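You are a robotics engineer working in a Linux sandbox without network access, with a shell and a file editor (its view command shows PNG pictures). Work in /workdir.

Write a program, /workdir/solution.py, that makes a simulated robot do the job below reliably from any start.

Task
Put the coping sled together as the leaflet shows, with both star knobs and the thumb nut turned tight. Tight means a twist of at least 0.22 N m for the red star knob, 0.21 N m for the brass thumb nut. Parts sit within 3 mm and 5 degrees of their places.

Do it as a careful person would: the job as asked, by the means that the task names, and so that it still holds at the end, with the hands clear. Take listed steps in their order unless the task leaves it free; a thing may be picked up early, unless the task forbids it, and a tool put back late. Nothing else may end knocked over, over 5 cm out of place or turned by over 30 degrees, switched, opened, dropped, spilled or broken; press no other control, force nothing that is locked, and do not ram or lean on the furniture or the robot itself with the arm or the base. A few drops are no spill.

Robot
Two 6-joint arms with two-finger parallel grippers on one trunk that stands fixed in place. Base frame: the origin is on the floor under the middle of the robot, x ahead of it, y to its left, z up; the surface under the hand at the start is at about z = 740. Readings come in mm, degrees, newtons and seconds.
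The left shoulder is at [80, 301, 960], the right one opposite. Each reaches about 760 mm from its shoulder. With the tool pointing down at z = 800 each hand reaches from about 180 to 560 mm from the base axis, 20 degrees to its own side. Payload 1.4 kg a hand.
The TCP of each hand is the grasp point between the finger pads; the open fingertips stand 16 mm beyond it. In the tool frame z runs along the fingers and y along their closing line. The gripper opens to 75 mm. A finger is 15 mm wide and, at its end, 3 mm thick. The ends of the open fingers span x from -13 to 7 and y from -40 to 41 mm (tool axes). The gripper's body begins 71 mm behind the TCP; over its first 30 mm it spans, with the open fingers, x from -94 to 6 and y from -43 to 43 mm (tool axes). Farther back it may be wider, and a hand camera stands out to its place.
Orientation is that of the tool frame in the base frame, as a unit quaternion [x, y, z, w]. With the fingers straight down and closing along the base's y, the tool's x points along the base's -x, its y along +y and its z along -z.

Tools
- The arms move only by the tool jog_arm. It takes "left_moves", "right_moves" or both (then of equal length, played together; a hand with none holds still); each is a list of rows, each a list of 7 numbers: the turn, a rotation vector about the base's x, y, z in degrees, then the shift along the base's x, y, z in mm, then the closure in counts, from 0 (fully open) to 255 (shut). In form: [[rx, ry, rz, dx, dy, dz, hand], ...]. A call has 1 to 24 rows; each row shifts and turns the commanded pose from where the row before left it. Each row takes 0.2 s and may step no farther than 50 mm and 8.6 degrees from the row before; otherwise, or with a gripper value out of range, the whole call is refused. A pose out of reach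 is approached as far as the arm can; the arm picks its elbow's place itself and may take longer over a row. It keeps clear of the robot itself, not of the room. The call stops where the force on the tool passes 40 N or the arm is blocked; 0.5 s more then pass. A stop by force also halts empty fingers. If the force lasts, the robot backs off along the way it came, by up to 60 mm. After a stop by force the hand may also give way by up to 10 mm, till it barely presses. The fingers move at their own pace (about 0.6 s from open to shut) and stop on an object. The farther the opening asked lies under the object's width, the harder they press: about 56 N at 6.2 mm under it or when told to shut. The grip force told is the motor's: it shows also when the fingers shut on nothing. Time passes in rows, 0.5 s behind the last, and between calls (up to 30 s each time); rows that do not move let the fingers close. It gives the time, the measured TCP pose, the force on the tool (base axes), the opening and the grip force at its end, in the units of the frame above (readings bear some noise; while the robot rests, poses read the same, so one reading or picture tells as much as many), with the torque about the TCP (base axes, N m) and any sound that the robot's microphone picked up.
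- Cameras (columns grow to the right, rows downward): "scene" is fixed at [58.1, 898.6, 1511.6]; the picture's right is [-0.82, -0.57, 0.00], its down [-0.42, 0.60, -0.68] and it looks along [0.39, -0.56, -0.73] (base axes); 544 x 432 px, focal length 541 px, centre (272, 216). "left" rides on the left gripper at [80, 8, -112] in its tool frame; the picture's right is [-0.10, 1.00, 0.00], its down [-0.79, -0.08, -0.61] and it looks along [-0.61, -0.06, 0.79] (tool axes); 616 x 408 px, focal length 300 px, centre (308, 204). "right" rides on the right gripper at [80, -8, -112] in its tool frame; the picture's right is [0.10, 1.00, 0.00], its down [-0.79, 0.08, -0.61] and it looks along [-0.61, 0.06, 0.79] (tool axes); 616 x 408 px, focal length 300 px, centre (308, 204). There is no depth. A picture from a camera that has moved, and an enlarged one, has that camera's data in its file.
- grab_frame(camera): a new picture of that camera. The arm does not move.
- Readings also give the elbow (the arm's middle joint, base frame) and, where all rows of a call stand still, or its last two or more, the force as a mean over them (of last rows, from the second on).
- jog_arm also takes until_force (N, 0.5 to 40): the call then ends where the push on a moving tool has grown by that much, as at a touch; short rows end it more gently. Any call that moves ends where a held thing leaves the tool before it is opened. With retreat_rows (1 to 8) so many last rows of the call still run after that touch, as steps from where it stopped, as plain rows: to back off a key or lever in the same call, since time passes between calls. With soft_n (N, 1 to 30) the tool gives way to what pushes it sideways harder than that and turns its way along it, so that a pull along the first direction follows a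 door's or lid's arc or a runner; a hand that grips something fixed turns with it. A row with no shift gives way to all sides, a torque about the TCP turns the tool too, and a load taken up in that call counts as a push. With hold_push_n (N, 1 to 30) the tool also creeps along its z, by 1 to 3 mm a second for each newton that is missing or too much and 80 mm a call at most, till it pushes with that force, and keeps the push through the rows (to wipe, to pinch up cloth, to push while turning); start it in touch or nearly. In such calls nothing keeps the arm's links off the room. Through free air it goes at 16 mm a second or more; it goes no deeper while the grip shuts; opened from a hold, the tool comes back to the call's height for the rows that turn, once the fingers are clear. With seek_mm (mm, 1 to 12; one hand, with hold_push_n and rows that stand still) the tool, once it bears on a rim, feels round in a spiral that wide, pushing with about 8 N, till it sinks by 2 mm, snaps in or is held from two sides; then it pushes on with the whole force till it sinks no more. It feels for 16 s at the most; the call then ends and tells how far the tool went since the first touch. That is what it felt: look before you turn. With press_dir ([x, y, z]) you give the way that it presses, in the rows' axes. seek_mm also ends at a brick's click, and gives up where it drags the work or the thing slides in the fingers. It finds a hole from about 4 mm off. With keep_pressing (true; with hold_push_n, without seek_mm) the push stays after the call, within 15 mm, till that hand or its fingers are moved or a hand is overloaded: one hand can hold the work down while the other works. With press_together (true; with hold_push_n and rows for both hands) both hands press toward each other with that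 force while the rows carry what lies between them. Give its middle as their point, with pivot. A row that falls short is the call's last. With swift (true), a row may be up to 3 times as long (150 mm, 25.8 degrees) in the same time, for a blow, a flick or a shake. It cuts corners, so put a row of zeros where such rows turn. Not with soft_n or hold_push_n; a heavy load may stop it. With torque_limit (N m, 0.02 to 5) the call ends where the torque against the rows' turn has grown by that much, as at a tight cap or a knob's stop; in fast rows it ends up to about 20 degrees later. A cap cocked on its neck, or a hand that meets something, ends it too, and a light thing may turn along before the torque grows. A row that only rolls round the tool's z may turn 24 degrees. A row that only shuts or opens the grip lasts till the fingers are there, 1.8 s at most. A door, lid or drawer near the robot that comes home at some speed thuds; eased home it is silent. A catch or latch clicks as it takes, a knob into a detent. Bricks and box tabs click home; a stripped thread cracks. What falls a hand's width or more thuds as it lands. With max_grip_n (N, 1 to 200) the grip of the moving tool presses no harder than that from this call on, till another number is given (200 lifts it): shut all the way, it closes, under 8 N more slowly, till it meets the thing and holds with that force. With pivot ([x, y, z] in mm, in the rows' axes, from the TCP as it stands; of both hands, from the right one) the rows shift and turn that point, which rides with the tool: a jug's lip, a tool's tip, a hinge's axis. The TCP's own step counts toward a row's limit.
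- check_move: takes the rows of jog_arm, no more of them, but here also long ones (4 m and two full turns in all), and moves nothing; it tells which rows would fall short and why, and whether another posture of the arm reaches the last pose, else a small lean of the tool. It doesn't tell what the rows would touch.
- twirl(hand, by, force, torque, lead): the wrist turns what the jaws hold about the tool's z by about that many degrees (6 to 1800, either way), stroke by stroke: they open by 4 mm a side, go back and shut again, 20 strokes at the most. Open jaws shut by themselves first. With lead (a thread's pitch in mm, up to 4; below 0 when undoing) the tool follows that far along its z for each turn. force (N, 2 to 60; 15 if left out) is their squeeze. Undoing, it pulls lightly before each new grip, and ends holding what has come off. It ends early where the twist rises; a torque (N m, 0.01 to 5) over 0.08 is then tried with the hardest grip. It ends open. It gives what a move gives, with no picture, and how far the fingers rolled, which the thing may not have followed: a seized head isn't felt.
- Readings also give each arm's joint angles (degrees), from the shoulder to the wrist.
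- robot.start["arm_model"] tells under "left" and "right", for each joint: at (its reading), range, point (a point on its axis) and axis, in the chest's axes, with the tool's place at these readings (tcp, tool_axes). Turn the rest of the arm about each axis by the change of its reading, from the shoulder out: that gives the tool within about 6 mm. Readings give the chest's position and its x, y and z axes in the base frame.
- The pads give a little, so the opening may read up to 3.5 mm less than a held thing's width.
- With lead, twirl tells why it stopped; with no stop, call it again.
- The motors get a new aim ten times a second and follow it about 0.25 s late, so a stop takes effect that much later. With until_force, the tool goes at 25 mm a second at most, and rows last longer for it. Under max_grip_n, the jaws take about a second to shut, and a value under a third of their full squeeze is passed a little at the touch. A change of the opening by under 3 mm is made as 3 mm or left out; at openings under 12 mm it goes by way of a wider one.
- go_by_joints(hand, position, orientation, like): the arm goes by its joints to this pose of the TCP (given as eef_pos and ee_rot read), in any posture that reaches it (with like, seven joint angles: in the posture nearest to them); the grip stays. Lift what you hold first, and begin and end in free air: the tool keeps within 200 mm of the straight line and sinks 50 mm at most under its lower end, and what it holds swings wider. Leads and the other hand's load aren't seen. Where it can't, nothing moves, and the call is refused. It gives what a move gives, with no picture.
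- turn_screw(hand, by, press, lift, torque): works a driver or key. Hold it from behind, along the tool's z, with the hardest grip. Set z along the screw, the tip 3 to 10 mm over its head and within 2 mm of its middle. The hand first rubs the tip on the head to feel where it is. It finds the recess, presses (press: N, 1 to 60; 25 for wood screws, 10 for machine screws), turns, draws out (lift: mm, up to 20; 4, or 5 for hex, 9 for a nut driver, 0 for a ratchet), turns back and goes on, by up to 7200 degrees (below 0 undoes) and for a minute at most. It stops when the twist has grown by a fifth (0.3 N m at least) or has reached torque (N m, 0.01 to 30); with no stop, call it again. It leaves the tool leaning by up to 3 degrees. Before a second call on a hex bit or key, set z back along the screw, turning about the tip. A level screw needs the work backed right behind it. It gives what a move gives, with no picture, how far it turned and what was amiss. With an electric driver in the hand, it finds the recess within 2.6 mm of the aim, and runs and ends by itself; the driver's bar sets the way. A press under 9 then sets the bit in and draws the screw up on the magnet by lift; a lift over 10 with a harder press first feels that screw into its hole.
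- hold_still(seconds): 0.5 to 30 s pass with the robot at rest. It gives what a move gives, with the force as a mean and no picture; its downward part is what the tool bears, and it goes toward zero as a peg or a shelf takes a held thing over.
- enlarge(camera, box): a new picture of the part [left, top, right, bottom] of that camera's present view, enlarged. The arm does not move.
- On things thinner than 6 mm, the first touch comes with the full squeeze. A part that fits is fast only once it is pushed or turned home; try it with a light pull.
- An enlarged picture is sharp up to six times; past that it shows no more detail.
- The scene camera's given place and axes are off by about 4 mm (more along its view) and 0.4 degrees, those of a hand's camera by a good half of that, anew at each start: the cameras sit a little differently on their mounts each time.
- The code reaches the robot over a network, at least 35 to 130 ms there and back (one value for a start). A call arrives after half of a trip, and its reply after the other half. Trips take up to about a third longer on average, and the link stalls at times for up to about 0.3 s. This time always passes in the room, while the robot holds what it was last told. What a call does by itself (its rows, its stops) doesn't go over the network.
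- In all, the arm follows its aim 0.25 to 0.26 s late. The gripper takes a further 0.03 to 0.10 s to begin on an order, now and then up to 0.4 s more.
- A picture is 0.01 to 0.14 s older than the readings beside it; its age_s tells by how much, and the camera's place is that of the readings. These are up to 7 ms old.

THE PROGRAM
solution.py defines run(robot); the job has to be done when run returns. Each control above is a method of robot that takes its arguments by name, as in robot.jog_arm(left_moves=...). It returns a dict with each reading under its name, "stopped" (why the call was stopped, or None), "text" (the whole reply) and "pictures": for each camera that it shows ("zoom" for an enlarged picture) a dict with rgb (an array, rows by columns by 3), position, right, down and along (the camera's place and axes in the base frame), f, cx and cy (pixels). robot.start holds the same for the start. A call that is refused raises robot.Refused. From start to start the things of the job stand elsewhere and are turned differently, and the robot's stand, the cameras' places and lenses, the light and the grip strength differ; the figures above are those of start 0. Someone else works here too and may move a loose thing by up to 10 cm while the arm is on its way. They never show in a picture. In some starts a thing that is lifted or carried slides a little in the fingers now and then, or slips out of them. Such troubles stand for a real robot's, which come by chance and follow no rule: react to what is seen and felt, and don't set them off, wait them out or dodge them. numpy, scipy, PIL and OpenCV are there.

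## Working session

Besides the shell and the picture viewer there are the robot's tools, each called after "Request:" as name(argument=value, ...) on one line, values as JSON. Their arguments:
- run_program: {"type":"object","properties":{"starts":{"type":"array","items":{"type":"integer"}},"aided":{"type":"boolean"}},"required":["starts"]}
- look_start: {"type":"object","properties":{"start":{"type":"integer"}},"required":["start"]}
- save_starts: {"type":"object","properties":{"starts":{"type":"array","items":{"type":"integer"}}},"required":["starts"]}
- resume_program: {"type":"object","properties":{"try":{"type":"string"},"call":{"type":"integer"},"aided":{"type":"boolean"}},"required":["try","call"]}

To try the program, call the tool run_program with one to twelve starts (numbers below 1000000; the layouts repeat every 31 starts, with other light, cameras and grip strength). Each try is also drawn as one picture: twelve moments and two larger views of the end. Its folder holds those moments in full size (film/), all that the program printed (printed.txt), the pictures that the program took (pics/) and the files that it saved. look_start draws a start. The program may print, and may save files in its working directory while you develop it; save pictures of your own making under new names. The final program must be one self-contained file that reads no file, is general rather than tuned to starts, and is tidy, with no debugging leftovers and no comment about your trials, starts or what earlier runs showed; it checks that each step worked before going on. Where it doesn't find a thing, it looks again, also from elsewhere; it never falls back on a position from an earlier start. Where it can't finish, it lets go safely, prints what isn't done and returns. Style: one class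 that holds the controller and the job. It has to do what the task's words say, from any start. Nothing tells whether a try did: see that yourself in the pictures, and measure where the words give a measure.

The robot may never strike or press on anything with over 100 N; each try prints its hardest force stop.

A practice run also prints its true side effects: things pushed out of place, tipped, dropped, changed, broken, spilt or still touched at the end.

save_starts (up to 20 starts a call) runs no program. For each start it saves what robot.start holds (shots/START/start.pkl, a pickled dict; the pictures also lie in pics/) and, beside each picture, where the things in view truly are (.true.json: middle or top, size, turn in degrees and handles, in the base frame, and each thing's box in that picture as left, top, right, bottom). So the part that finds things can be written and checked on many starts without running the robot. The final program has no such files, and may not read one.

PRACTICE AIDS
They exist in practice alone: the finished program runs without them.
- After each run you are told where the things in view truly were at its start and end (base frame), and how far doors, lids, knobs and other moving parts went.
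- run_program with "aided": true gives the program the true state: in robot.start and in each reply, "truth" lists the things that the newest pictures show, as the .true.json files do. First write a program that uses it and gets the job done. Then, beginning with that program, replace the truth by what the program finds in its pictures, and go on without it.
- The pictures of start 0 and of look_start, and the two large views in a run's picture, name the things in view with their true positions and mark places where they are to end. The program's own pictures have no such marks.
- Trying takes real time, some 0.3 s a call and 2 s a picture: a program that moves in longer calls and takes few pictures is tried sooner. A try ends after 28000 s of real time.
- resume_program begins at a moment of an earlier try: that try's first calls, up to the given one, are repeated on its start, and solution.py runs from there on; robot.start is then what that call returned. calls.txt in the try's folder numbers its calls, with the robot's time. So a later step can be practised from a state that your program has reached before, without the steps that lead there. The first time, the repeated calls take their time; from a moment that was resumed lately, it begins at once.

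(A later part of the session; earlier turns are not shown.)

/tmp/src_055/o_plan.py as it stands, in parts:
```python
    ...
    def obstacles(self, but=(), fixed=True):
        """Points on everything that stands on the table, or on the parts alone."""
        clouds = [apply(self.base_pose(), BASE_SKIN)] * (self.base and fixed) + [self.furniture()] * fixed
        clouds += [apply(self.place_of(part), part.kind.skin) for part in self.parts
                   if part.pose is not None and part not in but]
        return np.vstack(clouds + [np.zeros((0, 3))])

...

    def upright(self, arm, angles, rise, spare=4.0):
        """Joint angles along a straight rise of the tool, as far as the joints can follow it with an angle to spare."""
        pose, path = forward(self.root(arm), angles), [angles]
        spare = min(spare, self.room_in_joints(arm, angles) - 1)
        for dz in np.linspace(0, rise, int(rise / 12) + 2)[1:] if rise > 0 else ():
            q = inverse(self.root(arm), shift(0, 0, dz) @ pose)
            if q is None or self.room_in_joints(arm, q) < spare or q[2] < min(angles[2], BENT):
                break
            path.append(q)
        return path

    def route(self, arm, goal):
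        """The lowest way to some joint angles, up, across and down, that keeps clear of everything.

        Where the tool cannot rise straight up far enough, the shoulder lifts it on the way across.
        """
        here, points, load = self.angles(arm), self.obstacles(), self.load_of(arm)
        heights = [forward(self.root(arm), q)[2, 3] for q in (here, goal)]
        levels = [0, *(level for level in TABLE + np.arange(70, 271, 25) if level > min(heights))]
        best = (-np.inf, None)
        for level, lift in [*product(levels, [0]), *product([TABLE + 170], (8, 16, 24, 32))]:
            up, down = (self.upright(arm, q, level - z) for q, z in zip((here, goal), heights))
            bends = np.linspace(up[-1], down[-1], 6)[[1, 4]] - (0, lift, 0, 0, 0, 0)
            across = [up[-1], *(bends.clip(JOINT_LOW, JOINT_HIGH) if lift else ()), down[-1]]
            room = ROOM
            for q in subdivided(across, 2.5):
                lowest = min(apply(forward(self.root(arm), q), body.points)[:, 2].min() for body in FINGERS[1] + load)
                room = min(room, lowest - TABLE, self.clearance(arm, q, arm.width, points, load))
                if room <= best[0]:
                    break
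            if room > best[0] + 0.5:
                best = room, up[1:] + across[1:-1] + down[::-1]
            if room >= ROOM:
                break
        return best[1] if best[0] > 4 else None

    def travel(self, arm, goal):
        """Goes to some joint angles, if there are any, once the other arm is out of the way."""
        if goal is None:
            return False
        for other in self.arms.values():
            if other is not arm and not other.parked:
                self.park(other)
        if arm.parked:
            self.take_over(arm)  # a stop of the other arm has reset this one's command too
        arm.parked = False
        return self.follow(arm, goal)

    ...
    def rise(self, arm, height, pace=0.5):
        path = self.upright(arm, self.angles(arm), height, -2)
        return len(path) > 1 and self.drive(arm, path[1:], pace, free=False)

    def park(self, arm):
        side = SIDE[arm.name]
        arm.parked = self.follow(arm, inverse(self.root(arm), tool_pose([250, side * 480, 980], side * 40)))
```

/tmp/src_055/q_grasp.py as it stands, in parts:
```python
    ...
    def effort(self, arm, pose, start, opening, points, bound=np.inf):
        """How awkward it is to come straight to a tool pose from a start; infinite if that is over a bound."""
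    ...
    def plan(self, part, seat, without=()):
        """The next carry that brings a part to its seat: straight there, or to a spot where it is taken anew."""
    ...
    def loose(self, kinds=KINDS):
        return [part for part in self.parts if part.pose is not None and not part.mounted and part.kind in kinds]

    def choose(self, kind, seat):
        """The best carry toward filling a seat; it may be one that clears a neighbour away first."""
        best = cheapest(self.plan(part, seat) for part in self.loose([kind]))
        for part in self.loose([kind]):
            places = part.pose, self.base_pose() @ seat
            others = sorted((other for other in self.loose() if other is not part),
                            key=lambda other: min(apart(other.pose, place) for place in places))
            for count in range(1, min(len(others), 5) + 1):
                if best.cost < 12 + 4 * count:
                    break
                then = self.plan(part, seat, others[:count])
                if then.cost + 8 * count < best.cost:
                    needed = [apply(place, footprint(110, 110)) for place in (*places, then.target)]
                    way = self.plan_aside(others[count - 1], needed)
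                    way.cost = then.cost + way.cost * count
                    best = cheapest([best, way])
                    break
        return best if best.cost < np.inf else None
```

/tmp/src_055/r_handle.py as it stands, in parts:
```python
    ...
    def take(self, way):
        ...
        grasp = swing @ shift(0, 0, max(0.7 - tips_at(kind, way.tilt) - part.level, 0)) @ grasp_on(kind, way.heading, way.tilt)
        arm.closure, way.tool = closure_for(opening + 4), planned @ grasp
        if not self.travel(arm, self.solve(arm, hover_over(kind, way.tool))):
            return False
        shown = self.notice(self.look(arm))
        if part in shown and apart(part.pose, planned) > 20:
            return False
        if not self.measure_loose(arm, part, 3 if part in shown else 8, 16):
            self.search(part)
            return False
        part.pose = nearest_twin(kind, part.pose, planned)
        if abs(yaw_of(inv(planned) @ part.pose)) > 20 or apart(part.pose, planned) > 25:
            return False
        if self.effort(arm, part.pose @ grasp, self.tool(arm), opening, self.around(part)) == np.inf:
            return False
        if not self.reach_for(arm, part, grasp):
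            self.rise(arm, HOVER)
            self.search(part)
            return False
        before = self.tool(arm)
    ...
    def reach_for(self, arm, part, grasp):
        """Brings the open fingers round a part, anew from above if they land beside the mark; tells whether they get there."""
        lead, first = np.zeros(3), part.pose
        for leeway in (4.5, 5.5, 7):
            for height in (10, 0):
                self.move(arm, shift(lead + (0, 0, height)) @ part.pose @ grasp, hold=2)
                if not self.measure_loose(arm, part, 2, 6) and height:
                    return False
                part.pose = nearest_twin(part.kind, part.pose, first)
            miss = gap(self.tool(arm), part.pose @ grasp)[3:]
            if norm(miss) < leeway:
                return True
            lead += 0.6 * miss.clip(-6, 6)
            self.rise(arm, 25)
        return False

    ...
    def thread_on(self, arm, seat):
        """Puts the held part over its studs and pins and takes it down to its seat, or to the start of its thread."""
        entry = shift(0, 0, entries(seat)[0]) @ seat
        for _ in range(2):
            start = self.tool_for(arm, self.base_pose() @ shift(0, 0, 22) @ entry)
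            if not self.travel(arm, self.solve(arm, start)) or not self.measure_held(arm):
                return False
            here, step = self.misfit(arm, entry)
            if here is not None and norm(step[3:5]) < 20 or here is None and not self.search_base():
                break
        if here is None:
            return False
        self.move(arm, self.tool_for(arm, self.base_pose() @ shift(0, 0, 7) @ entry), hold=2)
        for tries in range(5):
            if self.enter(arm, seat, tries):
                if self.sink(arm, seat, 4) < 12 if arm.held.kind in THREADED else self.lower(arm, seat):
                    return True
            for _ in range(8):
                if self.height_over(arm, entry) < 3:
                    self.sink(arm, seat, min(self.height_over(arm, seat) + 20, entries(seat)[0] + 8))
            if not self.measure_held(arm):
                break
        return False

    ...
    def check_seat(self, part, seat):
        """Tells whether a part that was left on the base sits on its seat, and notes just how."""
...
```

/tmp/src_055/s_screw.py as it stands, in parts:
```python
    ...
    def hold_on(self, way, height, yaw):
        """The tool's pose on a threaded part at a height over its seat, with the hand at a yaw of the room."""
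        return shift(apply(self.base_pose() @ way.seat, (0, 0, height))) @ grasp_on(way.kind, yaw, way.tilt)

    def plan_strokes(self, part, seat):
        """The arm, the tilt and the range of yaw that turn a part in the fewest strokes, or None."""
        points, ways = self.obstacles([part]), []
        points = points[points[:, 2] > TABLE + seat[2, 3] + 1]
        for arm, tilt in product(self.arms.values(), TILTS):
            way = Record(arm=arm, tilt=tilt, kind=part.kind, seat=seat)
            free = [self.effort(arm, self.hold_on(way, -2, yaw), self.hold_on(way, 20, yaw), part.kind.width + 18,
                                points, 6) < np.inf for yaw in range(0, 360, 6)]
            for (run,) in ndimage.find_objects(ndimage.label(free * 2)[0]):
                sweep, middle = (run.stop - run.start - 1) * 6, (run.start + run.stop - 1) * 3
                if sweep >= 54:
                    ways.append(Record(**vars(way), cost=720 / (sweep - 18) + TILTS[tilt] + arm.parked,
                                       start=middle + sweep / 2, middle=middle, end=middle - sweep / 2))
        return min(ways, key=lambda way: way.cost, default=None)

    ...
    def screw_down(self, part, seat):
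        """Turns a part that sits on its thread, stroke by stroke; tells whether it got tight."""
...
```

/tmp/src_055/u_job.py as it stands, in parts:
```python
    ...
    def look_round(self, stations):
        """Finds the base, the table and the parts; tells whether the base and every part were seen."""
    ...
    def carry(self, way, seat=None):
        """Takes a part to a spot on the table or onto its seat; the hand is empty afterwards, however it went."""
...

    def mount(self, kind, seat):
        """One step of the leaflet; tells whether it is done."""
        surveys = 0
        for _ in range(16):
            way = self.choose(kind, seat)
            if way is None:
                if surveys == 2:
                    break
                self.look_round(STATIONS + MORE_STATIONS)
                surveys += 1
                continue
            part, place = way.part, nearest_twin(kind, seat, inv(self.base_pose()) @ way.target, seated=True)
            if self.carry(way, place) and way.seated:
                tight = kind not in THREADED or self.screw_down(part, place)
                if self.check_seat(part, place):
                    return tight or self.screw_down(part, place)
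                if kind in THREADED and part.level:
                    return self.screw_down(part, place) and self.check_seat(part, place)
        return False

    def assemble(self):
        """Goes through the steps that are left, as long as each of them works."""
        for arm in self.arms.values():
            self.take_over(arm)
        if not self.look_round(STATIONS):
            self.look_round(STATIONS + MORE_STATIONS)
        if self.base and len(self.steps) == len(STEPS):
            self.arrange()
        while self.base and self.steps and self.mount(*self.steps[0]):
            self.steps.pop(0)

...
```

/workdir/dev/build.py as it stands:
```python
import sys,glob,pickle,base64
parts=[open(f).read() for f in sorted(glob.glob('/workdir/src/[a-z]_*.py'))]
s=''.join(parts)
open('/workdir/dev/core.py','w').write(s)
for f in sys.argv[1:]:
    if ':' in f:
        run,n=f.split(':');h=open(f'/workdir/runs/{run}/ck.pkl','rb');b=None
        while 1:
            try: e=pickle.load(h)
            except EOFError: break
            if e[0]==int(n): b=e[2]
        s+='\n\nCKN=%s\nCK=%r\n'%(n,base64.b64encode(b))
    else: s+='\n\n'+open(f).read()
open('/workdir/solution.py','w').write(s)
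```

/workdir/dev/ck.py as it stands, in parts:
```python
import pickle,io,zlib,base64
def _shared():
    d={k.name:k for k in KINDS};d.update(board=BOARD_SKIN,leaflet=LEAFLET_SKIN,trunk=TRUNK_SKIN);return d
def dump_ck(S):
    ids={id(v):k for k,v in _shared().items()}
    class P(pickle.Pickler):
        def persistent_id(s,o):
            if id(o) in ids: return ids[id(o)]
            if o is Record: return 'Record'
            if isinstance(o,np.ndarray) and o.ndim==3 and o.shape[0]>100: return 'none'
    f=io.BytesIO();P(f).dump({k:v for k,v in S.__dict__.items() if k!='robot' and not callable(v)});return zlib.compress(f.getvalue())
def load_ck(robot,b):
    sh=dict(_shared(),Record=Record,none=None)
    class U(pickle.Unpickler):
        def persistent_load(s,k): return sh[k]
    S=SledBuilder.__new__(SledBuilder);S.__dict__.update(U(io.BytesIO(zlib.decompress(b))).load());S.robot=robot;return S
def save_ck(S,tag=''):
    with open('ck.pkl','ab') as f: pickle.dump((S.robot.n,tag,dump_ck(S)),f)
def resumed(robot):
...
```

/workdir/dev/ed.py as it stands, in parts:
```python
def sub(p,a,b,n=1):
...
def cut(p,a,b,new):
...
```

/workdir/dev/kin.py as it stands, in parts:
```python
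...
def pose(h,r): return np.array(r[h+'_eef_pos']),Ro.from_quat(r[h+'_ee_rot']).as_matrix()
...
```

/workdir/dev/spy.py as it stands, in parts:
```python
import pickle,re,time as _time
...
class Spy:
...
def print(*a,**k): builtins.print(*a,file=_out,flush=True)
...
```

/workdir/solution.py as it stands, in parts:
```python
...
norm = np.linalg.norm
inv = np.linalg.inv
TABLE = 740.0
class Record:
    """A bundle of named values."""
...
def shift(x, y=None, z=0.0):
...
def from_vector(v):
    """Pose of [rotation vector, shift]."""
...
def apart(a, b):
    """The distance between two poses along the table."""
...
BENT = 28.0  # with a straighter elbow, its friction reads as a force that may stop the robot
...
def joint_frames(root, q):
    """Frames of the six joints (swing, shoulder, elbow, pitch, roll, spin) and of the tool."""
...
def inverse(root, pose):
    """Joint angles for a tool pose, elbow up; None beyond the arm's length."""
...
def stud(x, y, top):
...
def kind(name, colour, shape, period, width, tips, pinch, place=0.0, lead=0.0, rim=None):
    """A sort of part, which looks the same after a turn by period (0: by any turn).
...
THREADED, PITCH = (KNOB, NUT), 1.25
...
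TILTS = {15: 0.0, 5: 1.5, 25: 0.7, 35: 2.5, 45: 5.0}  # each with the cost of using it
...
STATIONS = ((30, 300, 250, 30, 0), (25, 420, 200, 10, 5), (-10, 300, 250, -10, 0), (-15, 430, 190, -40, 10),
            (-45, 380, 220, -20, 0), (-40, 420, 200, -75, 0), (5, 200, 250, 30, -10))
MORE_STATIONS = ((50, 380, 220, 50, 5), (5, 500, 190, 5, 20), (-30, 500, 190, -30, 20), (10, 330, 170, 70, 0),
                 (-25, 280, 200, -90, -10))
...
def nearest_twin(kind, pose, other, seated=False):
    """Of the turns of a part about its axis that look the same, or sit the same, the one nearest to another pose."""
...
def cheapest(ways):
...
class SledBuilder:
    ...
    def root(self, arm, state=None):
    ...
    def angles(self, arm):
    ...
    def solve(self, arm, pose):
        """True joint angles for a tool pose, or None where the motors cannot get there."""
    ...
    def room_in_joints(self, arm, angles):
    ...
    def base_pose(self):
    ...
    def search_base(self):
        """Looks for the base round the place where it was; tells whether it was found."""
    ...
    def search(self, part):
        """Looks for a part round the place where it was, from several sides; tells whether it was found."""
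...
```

```bash
cd /workdir && cat > /tmp/e1.py <<'E'
import sys;sys.path.insert(0,'/workdir/dev')
from ed import *
cut('src/o_plan.py','    def upright(self','    def route(self','''    def upright(self, arm, angles, rise, spare=4.0):
        """Joint angles along a straight rise of the tool, as far as the joints can follow it with an angle to spare.

        At the edge of the arm's reach the tool leans back a little as it rises.
        """
        frames, path, lean = joint_frames(self.root(arm), angles), [angles], 0.0
        spare, point = min(spare, self.room_in_joints(arm, angles) - 1), frames[-1][:3, 3]
        for dz in np.linspace(0, rise, int(rise / 12) + 2)[1:] if rise > 0 else ():
            for lean in np.minimum(lean + np.arange(0, 1.6, 0.5), 12):
                leaning = from_vector(np.r_[-lean * frames[1][:3, 1], point + (0, 0, dz)]) @ shift(-point)
                q = inverse(self.root(arm), leaning @ frames[-1])
                if q is not None and self.room_in_joints(arm, q) >= spare and q[2] >= min(angles[2], BENT):
                    path.append(q)
                    break
            else:
                break
        return path

''')
sub('src/o_plan.py','''        if goal is None:
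            return False
        for other in self.arms.values():
            if other is not arm and not other.parked:
                self.park(other)
''','''        if goal is None or not all(other is arm or other.parked or self.park(other) for other in self.arms.values()):
            return False
''')
sub('src/o_plan.py','''side * 40)))
''','''side * 40)))
        return arm.parked
''')
sub('src/r_handle.py','''            if norm(miss) < leeway:
''','''            if norm(miss @ part.pose[:3, :3] * (0.4 if part.kind.span else 1, 1, 1)) < leeway:
''')
sub('src/r_handle.py','''        else:
            self.search(part)
        return part.mounted
''','''        else:
            part.pose, part.level = shift(0, 0, -seat[2, 3]) @ self.base_pose() @ seat, 0.0
            self.search(part)
        return part.mounted
''')
cut('src/s_screw.py','    def plan_strokes(self','            for (run,) in','''    def can_turn(self, way, yaw, points):
        """Whether the hand can hold a part at a yaw, with the elbow bent enough not to shove the base."""
        low, high = self.hold_on(way, -2, yaw), self.hold_on(way, 20, yaw)
        return (self.effort(way.arm, low, high, way.kind.width + 18, points, 6) < np.inf
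                and self.solve(way.arm, high)[2] > BENT + 13)

    def plan_strokes(self, part, seat):
        """The arm, the tilt and the range of yaw that turn a part in the fewest strokes, or None."""
        points, ways = self.obstacles([part]), []
        points = points[points[:, 2] > TABLE + seat[2, 3] + 1]
        for arm, tilt in product(self.arms.values(), TILTS):
            way = Record(arm=arm, tilt=tilt, kind=part.kind, seat=seat, place=self.base_pose() @ seat)
            free = [self.can_turn(way, yaw, points) for yaw in range(0, 360, 6)]
''')
sub('src/s_screw.py','''                    self.search_base()
                return True
        return False
''','''                    self.search_base()
                return True
            if apart(way.place, self.base_pose() @ seat) > 6:  # the base creeps under the strokes
                self.rise(way.arm, 20)
                way = None
        return False
''')
cut('src/u_job.py','    def mount(self','    def assemble(self','''    def fasten(self, part, seat):
        """Screws a threaded part down, anew while it is on its stud but not tight; tells whether a part is fast on its seat."""
        for _ in range(3):
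            tight = part.kind not in THREADED or self.screw_down(part, seat)
            if self.check_seat(part, seat) and tight:
                return True
            if part.kind not in THREADED or not (part.mounted or part.level):
                break
        return False

    def mount(self, kind, seat):
        """One step of the leaflet; tells whether it is done."""
        surveys = 0
        for _ in range(16):
            way = self.choose(kind, seat)
            if way is not None:
                part, place = way.part, nearest_twin(kind, seat, inv(self.base_pose()) @ way.target, seated=True)
                on_stud = self.carry(way, place) and way.seated
            elif surveys < 2:
                self.look_round(STATIONS + MORE_STATIONS)
                surveys += 1
                # A part that is nowhere on the table may have slid onto its stud.
                on_stud = [part for part in self.parts if part.kind is kind and part.pose is None and not part.mounted]
                part, place = on_stud and on_stud[0], seat
            else:
                break
            if on_stud and self.fasten(part, place):
                return True
            if on_stud and kind in THREADED and (part.mounted or part.level):
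                break
        return False

''')
sub('src/q_grasp.py','''        best = cheapest(self.plan(part, seat) for part in self.loose([kind]))
        for part in self.loose([kind]):
''','''        caught = [part for part in self.loose([kind]) if apart(part.pose, self.base_pose() @ seat) < 10]
        best = cheapest(self.plan(part, seat) for part in caught or self.loose([kind]))
        for part in caught or self.loose([kind]):
''')
E
cat dev/ed.py; python3 /tmp/e1.py && python3 dev/build.py && python3 -m py_compile solution.py && echo ok; cat dev/p3.py; cat src/t_arrange.py
```

```text
def sub(p,a,b,n=1):
    p='/workdir/'+p;s=open(p).read();assert a in s,(p,a);open(p,'w').write(s.replace(a,b) if n==0 else s.replace(a,b,n))
def cut(p,a,b,new):
    p='/workdir/'+p;s=open(p).read();i=s.index(a);j=s.index(b,i+1) if b else len(s);open(p,'w').write(s[:i]+new+s[j:])
ok
from p2 import *
import glob
best={}
for d in sorted(glob.glob('/workdir/runs/04[35]_*')+glob.glob('/workdir/runs/051_*')):
    best[int(d.split('start')[1])%31]=d.split('/')[-1]
for k in sorted(best)[int(sys.argv[1])::2]:
    n=pickle.load(open(f'/workdir/runs/{best[k]}/ck.pkl','rb'))[0]
    S=getck(best[k],n)
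    if len(sys.argv)>2: shake(S,int(sys.argv[2])+k)
    t=time.time();b=S.state[:3].round();r=virtual(S);print(k,b,'%.0fs'%(time.time()-t),r,flush=True)

    # ------------------------------------------------------------ bringing the base within reach

    def base_cost(self, base):
        """How awkward the seats of the long parts are with the base at a pose."""
        points, cost = np.vstack([self.furniture(), apply(base, BASE_SKIN)]), 0.0
        for kind, seat in STEPS:
            cost += least(self.seat_options(kind, seat, points, base)) if kind.span else 0
            points = np.vstack([points, apply(base @ seat, kind.skin)])
        return cost

    def plan_slide(self):
        """The best place for the base, the lane that leads there and the parts that lie in that lane."""
        here, furniture, slides = self.base_pose(), self.furniture(), []
        prices = {part: 5 + least(self.pick_options(part, self.obstacles([part]))) for part in self.loose()}
        corners = footprint(125, 75)[[0, 14, -15, -1]]
        for dx, dy, yaw in product(range(-180, 41, 20), range(-140, 141, 20), (0, 12, -12, 24, -24)):
            goal, length = shift(dx, dy) @ here @ turn("z", yaw), np.hypot(dx, dy)
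            if length and (abs(yaw) > length / 3 or self.inside_table(apply(goal, corners)) < 15):
                continue
            lane = solid([apply(pose, corner) + (0, 0, z) for pose in (here, goal) for corner in corners for z in (-30, 60)])
            if not length and yaw or length and distance(furniture, [lane]) < 18:
                continue
            parts = [part for part in prices if length and distance(apply(part.pose, part.kind.skin), [lane]) < 14]
            cost = (4 * (length > 0) + length / 50 + abs(yaw) / 8 + sum(prices[part] for part in parts)
                    + 3 * strain(self.spans(apply(goal, list(STUDS.values()))).min(0)).sum())
            slides.append(Record(cost=cost, goal=goal, length=length, parts=parts))
        best = cheapest([])
        for slide in sorted(slides, key=lambda slide: slide.cost):
            if slide.cost + 5 < best.cost:
                slide.cost += self.base_cost(slide.goal)
                best = cheapest([best, slide])
        return best

    def slide_base(self, goal):
        """Draws the bare base to a pose by its middle stud."""
        stud, poses, ways = shift(*STUDS["B"][:2]), (self.base_pose(), goal), []
        others = np.vstack([self.furniture(), self.obstacles(fixed=False)])
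        skin = BASE_SKIN[(BASE_SKIN[:, 2] > 13) & (norm(BASE_SKIN[:, :2] - stud[:2, 3], axis=1) > 6)]
        for arm, tilt, heading in product(self.arms.values(), TILTS, range(0, 360, 15)):
            grasp = stud @ grasp_on(STUD, heading, tilt)
            ways.append(Record(arm=arm, grasp=grasp, cost=TILTS[tilt] + sum(
                self.effort(arm, pose @ grasp, shift(0, 0, HOVER) @ pose @ grasp, 30, np.vstack([others, apply(pose, skin)]), 12)
                for pose in poses)))
        way = cheapest(ways)
        if way.cost == np.inf:
            return False
        arm = way.arm
        arm.closure = closure_for(34)
        if not self.travel(arm, self.solve(arm, shift(0, 0, HOVER) @ poses[0] @ way.grasp)):
            return False
        for height in (15, 0):
            if self.measure_base([self.look(arm)]) is None or apart(self.base_pose(), poses[0]) > 25:
                self.rise(arm, HOVER)
                return self.search_base()
            self.move(arm, shift(0, 0, height) @ self.base_pose() @ way.grasp, hold=2)
        self.fingers(arm, 0)
        if fits_between(STUD, arm.width):
            hold, lead = inv(self.base_pose()) @ self.tool(arm), np.zeros(3)
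            for _ in range(4):
                self.move(arm, shift(lead) @ goal @ hold, 0.3, free=False)
                lag = gap(self.tool(arm), goal @ hold)[3:] * (1, 1, 0)
                lead = (lead + lag).clip(-35, 35)
                if norm(lag) < 8:
                    break
            self.take_over(arm)
            pose = self.tool(arm) @ inv(hold)
            self.state[:3] = *pose[:2, 3], yaw_of(pose)
        self.fingers(arm, 40)
        self.rise(arm, HOVER + 10)
        self.doubt_base(10, 8)
        return self.search_base()

    def arrange(self):
        """Brings the base within easy reach, and parts out from where the sled would hem them in."""
        for _ in range(10):
            slide = self.plan_slide()
            if not slide.length:
                break
            lane = [apply(between(self.base_pose(), slide.goal, share), footprint(145, 95)) for share in (0.5, 1)]
            way = cheapest(self.plan_aside(part, lane) for part in slide.parts)
            if way.cost < np.inf:
                self.carry(way)
            elif slide.parts or not self.slide_base(slide.goal):
                break
        for part in self.loose(KINDS[1:]):
            later, now = (least(self.pick_options(part, np.vstack([self.furniture(), apply(self.base_pose(), skin)])))
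                          for skin in (SLED_SKIN, BASE_SKIN))
            if later > now + 6 and (way := self.plan_aside(part)).cost < np.inf:
                self.carry(way)
```

```bash
cd /workdir && cat runs/0[345]*_start*/log.txt | grep -E "^ +#[0-9]+" | sed -E 's/^ +#[0-9]+ //; s/[0-9]+(\.[0-9]+)?/N/g' | sed 's/stops so far: N, the hardest at N N//' | cut -c1-170 | sort | uniq -c | sort -rn | head -30; grep -lE "left the|slipp|thud" runs/*/log.txt | head -30; (dev/py dev/p3.py 0 > /tmp/p3_0.txt 2>&1 &) ; (dev/py dev/p3.py 1 > /tmp/p3_1.txt 2>&1 &)
```

```text
   1147 jog_arm: 
    188 jog_arm: stopped in row N (left hand): the torque grew by the amount asked; the commanded pose is now the measured one
     84 go_by_joints: 
     69 jog_arm: left hand out of reach, approached as far as the arm can: row N (row N: the arm would meet the other arm; short by N mm and N degrees) / 
     34 jog_arm: stopped in row N (right hand): the torque grew by the amount asked; the commanded pose is now the measured one
     22 jog_arm: right hand out of reach, approached as far as the arm can: row N (row N: the arm can't take that pose from this posture; short by N mm and N degrees)
     12 jog_arm: stops so far: N
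      6 jog_arm:  / stopped in row N (right hand): the torque grew by the amount asked; the commanded pose is now the measured one
      4 jog_arm: left hand out of reach, approached as far as the arm can: row N (row N: the arm can't take that pose from this posture; short by N mm and N degrees)
      4 jog_arm:  / stopped in row N (left hand): the torque grew by the amount asked; the commanded pose is now the measured one
      3 jog_arm:  / stopped in row N (left hand): the force on the tool passed its limit at N N (the readings are from after the stop); the commanded pose is now the measured one
      2 jog_arm: stopped in row N (left hand): the held thing left the tool; the commanded pose is now the measured one
      2 jog_arm: left hand out of reach, approached as far as the arm can: row N (row N: the arm can't take that pose from this posture; short by N mm and N degrees) / 
      2 jog_arm:  / stopped in row N (right hand): the force on the tool passed its limit at N N (the readings are from after the stop); the commanded pose is now the measured on
      1 jog_arm: stops so far: N / stopped in row N (right hand): the arm was blocked; the commanded pose is now the measured one
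      1 jog_arm: right hand out of reach, approached as far as the arm can: row N (row N: the arm can't take that pose from this posture; short by N mm and N degrees) / 
      1 go_by_joints: stops so far: N
runs/043_start37/log.txt
```

```bash
cd /workdir && grep -n "left the tool" runs/*/log.txt | cut -c1-160; grep -c "would meet the other" runs/0[45]*/log.txt | grep -v ":0"; grep -c "can't take that pose" runs/0[45]*/log.txt | grep -v ":0"; python3 dev/sm.py 043 | sed -n '/043_start37/,/^== 043_start[^3]/p' | cut -c1-330 | head -30; grep -hE "measure_held" runs/04[135]*/log.txt runs/05[15]*/log.txt | python3 -c "
import sys,re,numpy as np
D=[]
for l in sys.stdin:
    m=re.search(r'd \[(.*)\]',l)
    if m and 'True' in l: D.append(np.array(m[1].split(),float))
D=np.array(D);print(len(D),(np.linalg.norm(D[:,3:],axis=1)>4).sum(),(np.linalg.norm(D[:,3:],axis=1)>7).sum())"
```

```text
runs/043_start37/log.txt:11:   #60 jog_arm: stopped in row 6 (left hand): the held thing left the tool; the commanded pose is now the measured one
runs/043_start37/log.txt:18:   #73 jog_arm: stopped in row 5 (left hand): the held thing left the tool; the commanded pose is now the measured one
runs/055_start16/log.txt:69
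runs/041_start10/log.txt:1
runs/041_start13/log.txt:1
runs/042_start35/log.txt:1
runs/042_start36/log.txt:1
runs/042_start9/log.txt:1
runs/043_start33/log.txt:1
runs/043_start41/log.txt:2
runs/043_start66/log.txt:2
runs/043_start70/log.txt:2
runs/045_start62/log.txt:1
runs/045_start67/log.txt:1
runs/045_start71/log.txt:1
runs/045_start97/log.txt:1
runs/051_start128/log.txt:1
runs/051_start132/log.txt:2
runs/051_start133/log.txt:1
runs/051_start134/log.txt:3
runs/051_start136/log.txt:1
runs/055_start159/log.txt:2
runs/055_start16/log.txt:2
runs/055_start20/log.txt:1
== 043_start37 <36 look_round True [563. 115. 274.] > <36 plan_slide [  0. -80.  40.] 0 parts> <50 search_base True [480.6 154.7 -87.3]> <50 slide_base True [480.6 154.7 -87.3] wanted [483. 155.] -86> <50 plan_slide [0. 0. 0.] 0 parts>
50 79s guard l t25 c22.0 relay | H59:0.85/0.60 [-0.0, 0.3, 2.0] {#60 jog_arm: stopped in row 6 (left hand): the held thing left the tool; the commanded pos} <64 search chip guard [631. 372. 743.]>
64 106s guard l t35 c25.2 relay | H72:1.00/0.99 [0.4, 2.5, 0.7] {#73 jog_arm: stopped in row 5 (left hand): the held thing left the tool; the commanded pos} <78 search chip guard [633. 370. 742.]>
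78 129s guard l t35 c25.0 relay |
98 155s guard l t15k30 c12.0 | a9 in low 1.8 seat T -0.4 -0.4 1.4
149 195s block l t15 c2.8 | a4 in ~ low -0.8 seat T 0.2 0.2 0.3
191 238s block l t15 c4.8 | a3 in low -0.4 seat T 0.2 -0.5 0.1
227 269s spacer l t15 c2.9 | a3 in low 0.2 seat T -0.1 0.0 0.2
258 301s spacer l t35 c8.0 | take260:F
260 307s spacer l t25 c4.2 | a3 in low -0.1 seat T 0.1 -0.1 0.7
292 339s bar l t15 c2.2 | a3 in low -0.9 seat T 0.2 -0.0 0.5
327 376s washer l t25 c4.3 | a3 in low 3.0 seat T -0.2 0.0 0.6
356 406s washer l t35 c7.3 | a3 in low 1.9 seat T 0.1 0.7 0.4
385 436s knob r t15 c8.3 relay |
403 468s knob l t15 c2.3 | a4 in left 15 456 246 3.8 h0 7.1 screw True 13 strokes 0 stops h -0.0   0.32/0.30 0.33/0.31 0.42/0.41 seat T -0.2 -0.3 0.1
593 809s knob r t15 c8.6 relay |
611 836s knob l t15 c2.3 | a3 in left 15 444 228 3.6 h0 7.7 screw True 12 strokes 0 stops h 0.7   0.26/0.23 0.44/0.40 0.48/0.44 seat T -0.1 -0.1 0.1
790 1169s grip r t25 c6.6 | a6 ~ ~ OUT831[-5.1, -0.8, -8.5] a10 in low -0.7 seat T 0.3 -0.1 0.8
875 1247s nut r t35 c10.3 | a5 in left 15 432 216 4.6 h0 8.2 screw True 11 strokes 0 stops h 1.0   0.17/0.20 0.40/0.38 0.44/0.46 seat T -0.1 -0.4 -0.0 {mounted 12 {'t0': 3569, 'go_by_joints': 5, 'jog_arm': 2767, 'grab_frame': 203, 'enlarge': }
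== 043_start40 <36 look_round True [559. 107. 275.] > <36 plan_slide [ -0. -80.  60.] 2 parts>
2076 8 0
```

```bash
cd /workdir && for r in 055_start159 055_start20 051_start134 051_start132; do grep -B2 -A1 "can't take that pose" runs/$r/log.txt | cut -c1-250; echo; done; sleep 420; cat /tmp/p3_?.txt | cut -c1-330
```

```text
[390 449s] lower True 2.6
[390 449s] thread_on True
   #391 jog_arm: right hand out of reach, approached as far as the arm can: row 1 (row 1: the arm can't take that pose from this posture; short by 0.0 mm and 3.0 degrees)
[396 453s] inspect [ 0.1 -0.4 -0.  -0.  -0.5  0.7] sh 0.90/0.85 n 43 d [ 0.1 -0.4 -0.  -0.  -0.5  0.7]
--
[932 1327s] sink to 4 b0 got 8.2 [-0.   0.3 -0.3 -0.4]
[932 1327s] thread_on True
   #933 jog_arm: right hand out of reach, approached as far as the arm can: row 1 (row 1: the arm can't take that pose from this posture; short by 0.0 mm and 3.0 degrees)
[936 1331s] plan_strokes ('right', 15, 504.0, 294.0, 3.8)

[997 1415s] sink to 4 b0 got 7.5 [ 0.2 -0.5  1.8  0.3]
[997 1415s] thread_on True
   #998 jog_arm: right hand out of reach, approached as far as the arm can: row 1 (row 1: the arm can't take that pose from this posture; short by 0.0 mm and 3.0 degrees)
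[1001 1420s] plan_strokes ('right', 15, 498.0, 300.0, 4.0)

[118 204s] lower True 1.4
[118 204s] thread_on True
   #119 jog_arm: right hand out of reach, approached as far as the arm can: row 1 (row 1: the arm can't take that pose from this posture; short by 0.0 mm and 3.0 degrees)
[124 209s] inspect [ 0.  -0.1 -0.   0.5  0.8  1.9] sh 1.00/0.93 n 101 d [ 0.  -0.1 -0.   0.5  0.8  1.9]
--
[771 1104s] sink to 4 b0 got 7.4 [ 0.1  0.3  1.1 -0.1]
[771 1104s] thread_on True
   #772 jog_arm: right hand out of reach, approached as far as the arm can: row 1 (row 1: the arm can't take that pose from this posture; short by 0.0 mm and 3.0 degrees)
[775 1108s] plan_strokes ('right', 15, 492.0, 294.0, 4.0)
--
[1041 1563s] sink to 4 b0 got 8.4 [ 0.2 -0.1 -0.4 -0.2]
[1041 1563s] thread_on True
   #1042 jog_arm: right hand out of reach, approached as far as the arm can: row 1 (row 1: the arm can't take that pose from this posture; short by 0.0 mm and 3.0 degrees)
[1045 1568s] plan_strokes ('right', 15, 492.0, 276.0, 3.6)

[665 967s] inspect [ -0.3  -0.  -33.7   0.1  -0.    4.3] sh 1.00/1.00 n 94 d [-0.3 -0.1 -9.7  0.1  0.  -0.6]
[673 990s] stroke False h 4.3 from 481 to 301 w 36.4: 0.13/477 0.08/409 0.14/345 0.17/301
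   #674 jog_arm: right hand out of reach, approached as far as the arm can: row 1 (row 1: the arm can't take that pose from this posture; short by 0.0 mm and 3.0 degrees)
[678 993s] inspect [ 0.   0.2  2.   0.1 -0.1  3.7] sh 0.99/1.00 n 95 d [ 0.   0.2 25.9  0.1 -0.1 -0.6]
[687 1016s] stroke False h 3.7 from 480 to 301 w 36.4: 0.01/475 0.03/417 0.07/362 0.04/309 0.11/301
   #688 jog_arm: right hand out of reach, approached as far as the arm can: row 1 (row 1: the arm can't take that pose from this posture; short by 0.0 mm and 3.0 degrees)
[692 1019s] inspect [-0.1  0.3 39.5  0.1 -0.   3. ] sh 0.96/0.94 n 91 d [-0.3  0.1 -8.4  0.1  0.  -0.7]

0 [439. 272. 268.] 32s | gu:l35:11 bl:l15:3 bl:l15:3 sp:l15:3 sp:l35:8 ba:l15:2 wa:l15:3 wa:l15:3 kn:l15:3(l15/210) kn:l15:3(l15/210) gr:l15:3 nu:r50*:26 nu:l15:3(l15/210)
2 [586.  46. 281.] 80s gu:l15*:9 SLIDE(-80,140,-0) | gu:l15:5 bl:l15:3 bl:l35k-15:12 sp:l15:3 sp:r15*:9 sp:l15:3 ba:l15:2 wa:l35:8 wa:r15*:8 wa:l15:2 kn:l25:4(l15/210) kn:r35*:14 kn:l15:2(l15/210) gr:r15*:9 gr:l15:3 nu:r35*:13 nu:l15:2(l15/216)
4 [507.  74. 251.] 57s SLIDE(-60,0,12) | gu:l25:5 bl:l15:3 bl:l15:3 sp:l15:3 sp:l15:4 ba:l15:2 wa:r25*:10 wa:l15:2 wa:r25:8 kn:l25:4(l15/210) kn:r25:7(l15/210) gr:r15:3 nu:r15:3(r15/210)
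6 [565. 115. 274.] 63s SLIDE(-80,40,-0) | gu:l25*:27 gu:l15k30:11 bl:l15:3 bl:l15:4 sp:l15:3 sp:l35:8 ba:l15:2 wa:l25:4 wa:l35:7 kn:r15*:8 kn:l15:2(l15/210) kn:r15*:9 kn:l15:2(l15/216) gr:r15*:9 gr:l15:3 nu:r35:13(l15/210)
8 [487.  17. 264.] 62s SLIDE(-80,20,0) | gu:l15k42:12 bl:l15:3 bl:l15:6 sp:l15:3 sp:r15:3 ba:l15:2 wa:r25:9 wa:r15:2 kn:r25:9(l15/216) kn:r35:8(r15/210) gr:r15:2 nu:r15:3(r15/210)
10 [490. -36. 264.] 84s | bl:l15*:29 gu:l15*:21 gu:r35:14 bl:l15:3 bl:r15:4 sp:l15:4 sp:r15:4 ba:l25:6 wa:r15*:9 wa:l15:3 wa:r15:3 kn:l15:3(l15/192) kn:r15:3(r15/192) gr:r15:3 nu:r15:3(r15/216)
12 [441.  92.  99.] 63s SLIDE(-20,0,-0) | gu:l15*:17 gu:l15:4 bl:l15:3 bl:l35:9 sp:l15:3 sp:r35:12 ba:l15:2 wa:r15:3 wa:r25:8 kn:r15:3(r15/210) kn:r25:8(l15/210) gr:r15*:8 gr:l15:2 nu:r15*:8 nu:l15:2(l15/210)
1 [433. 160. 327.] 41s | gu:l15:3 bl:l15:3 bl:l15:4 sp:l25:5 sp:r15*:8 sp:l15:3 ba:l15:2 wa:l15:3 wa:l15:3 kn:l15:3(l15/210) kn:r25*:10 kn:l15:2(l15/216) gr:l25:4 nu:l35:8(l15/210)
3 [456.  31.  83.] 48s | gu:l15*:11 gu:l15:3 bl:l25:9 bl:l5:8 sp:r15:3 sp:l25:4 ba:l15:5 wa:r15:3 wa:r25:7 kn:r15:3(r15/216) kn:r25:6(l15/210) gr:r15*:9 gr:l15:3 nu:l35:8(l15/216)
5 [386. 151. 189.] 38s | gu:l15k42:12 bl:l15:3 bl:l5:7 sp:l15:3 sp:l35:9 ba:l15:3 wa:l15:2 wa:l15:3 kn:l15:2(l15/210) kn:r15*:8 kn:l15:2(l15/210) gr:r25:8 nu:r25:6(l15/216)
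7 [454. 213. 267.] 44s | gu:l15:4 bl:l15:3 bl:l15:6 sp:l15:3 sp:l15:3 ba:l15:2 wa:l15:3 wa:l25:4 kn:r25*:10 kn:l15:2(l15/216) kn:r25*:10 kn:l15:2(l15/216) gr:l15:3 nu:l35:7(l15/216)
9 [558. 108. 275.] 109s bl:r15*:8 gu:l15*:9 SLIDE(-80,60,0) | gu:l15:4 bl:l15:5 bl:r15*:15 bl:l25:4 sp:l25:4 sp:r15*:9 sp:l15:3 ba:l15:3 wa:l35:7 wa:r15*:9 wa:l15:3 kn:l15:2(l15/216) kn:r50*:24 kn:l15:2(l15/210) gr:r70*:49 gr:l15:3 nu:r15*:9 nu:l15:3(l15/210)
11 [503. 151. 272.] 79s SLIDE(-40,0,12) | gu:l15*:18 gu:l15k30:11 bl:l15:3 bl:l15:3 sp:r15*:9 sp:l15:3 sp:r45*:20 sp:l15:3 ba:l15:3 wa:l35:8 wa:l35:8 kn:l15:3(l15/210) kn:l25:4(l15/210) gr:r15*:9 gr:l15:3 nu:r35:13(l15/210)
13 [510.  44. 272.] 65s gu:l15*:8 SLIDE(-40,20,0) | gu:l25:7 bl:l15:3 bl:l45k-30:20 sp:l35:9 sp:r25:8 ba:l15:2 wa:r15*:12 wa:l25:4 wa:r25:8 kn:r25*:12 kn:l25:4(l15/210) kn:r35:11(l15/216) gr:r15:3 nu:r25:4(r15/204)
```

```bash
cd /workdir && sleep 45; tail -n 1 /tmp/p3_?.txt | cut -c1-330; pgrep -f p3.py; python3 dev/build.py dev/spy.py dev/ck.py dev/trace.py dev/t22.py && python3 -m py_compile solution.py && echo built
```

```text
==> /tmp/p3_0.txt <==
14 [535. 158. 270.] 53s SLIDE(-40,60,0) | gu:l35k42:18 bl:l15:3 bl:l15:3 sp:l25:4 sp:l25:5 ba:l15:2 wa:l25:4 wa:l35:7 kn:l15:2(l15/210) kn:r15*:8 kn:l15:2(l15/210) gr:r25*:13 gr:l15:3 nu:l25:4(l15/216)

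==> /tmp/p3_1.txt <==
15 [456. 264. 279.] 56s | gu:l15:3 bl:l15:3 bl:l15:4 sp:l15:3 sp:l15:3 ba:l15:2 wa:l15:4 wa:l25:4 kn:l15:2(l15/210) kn:r45*:20 kn:l15:2(l15/210) gr:l15:3 nu:l25:4(l15/210)
built
```

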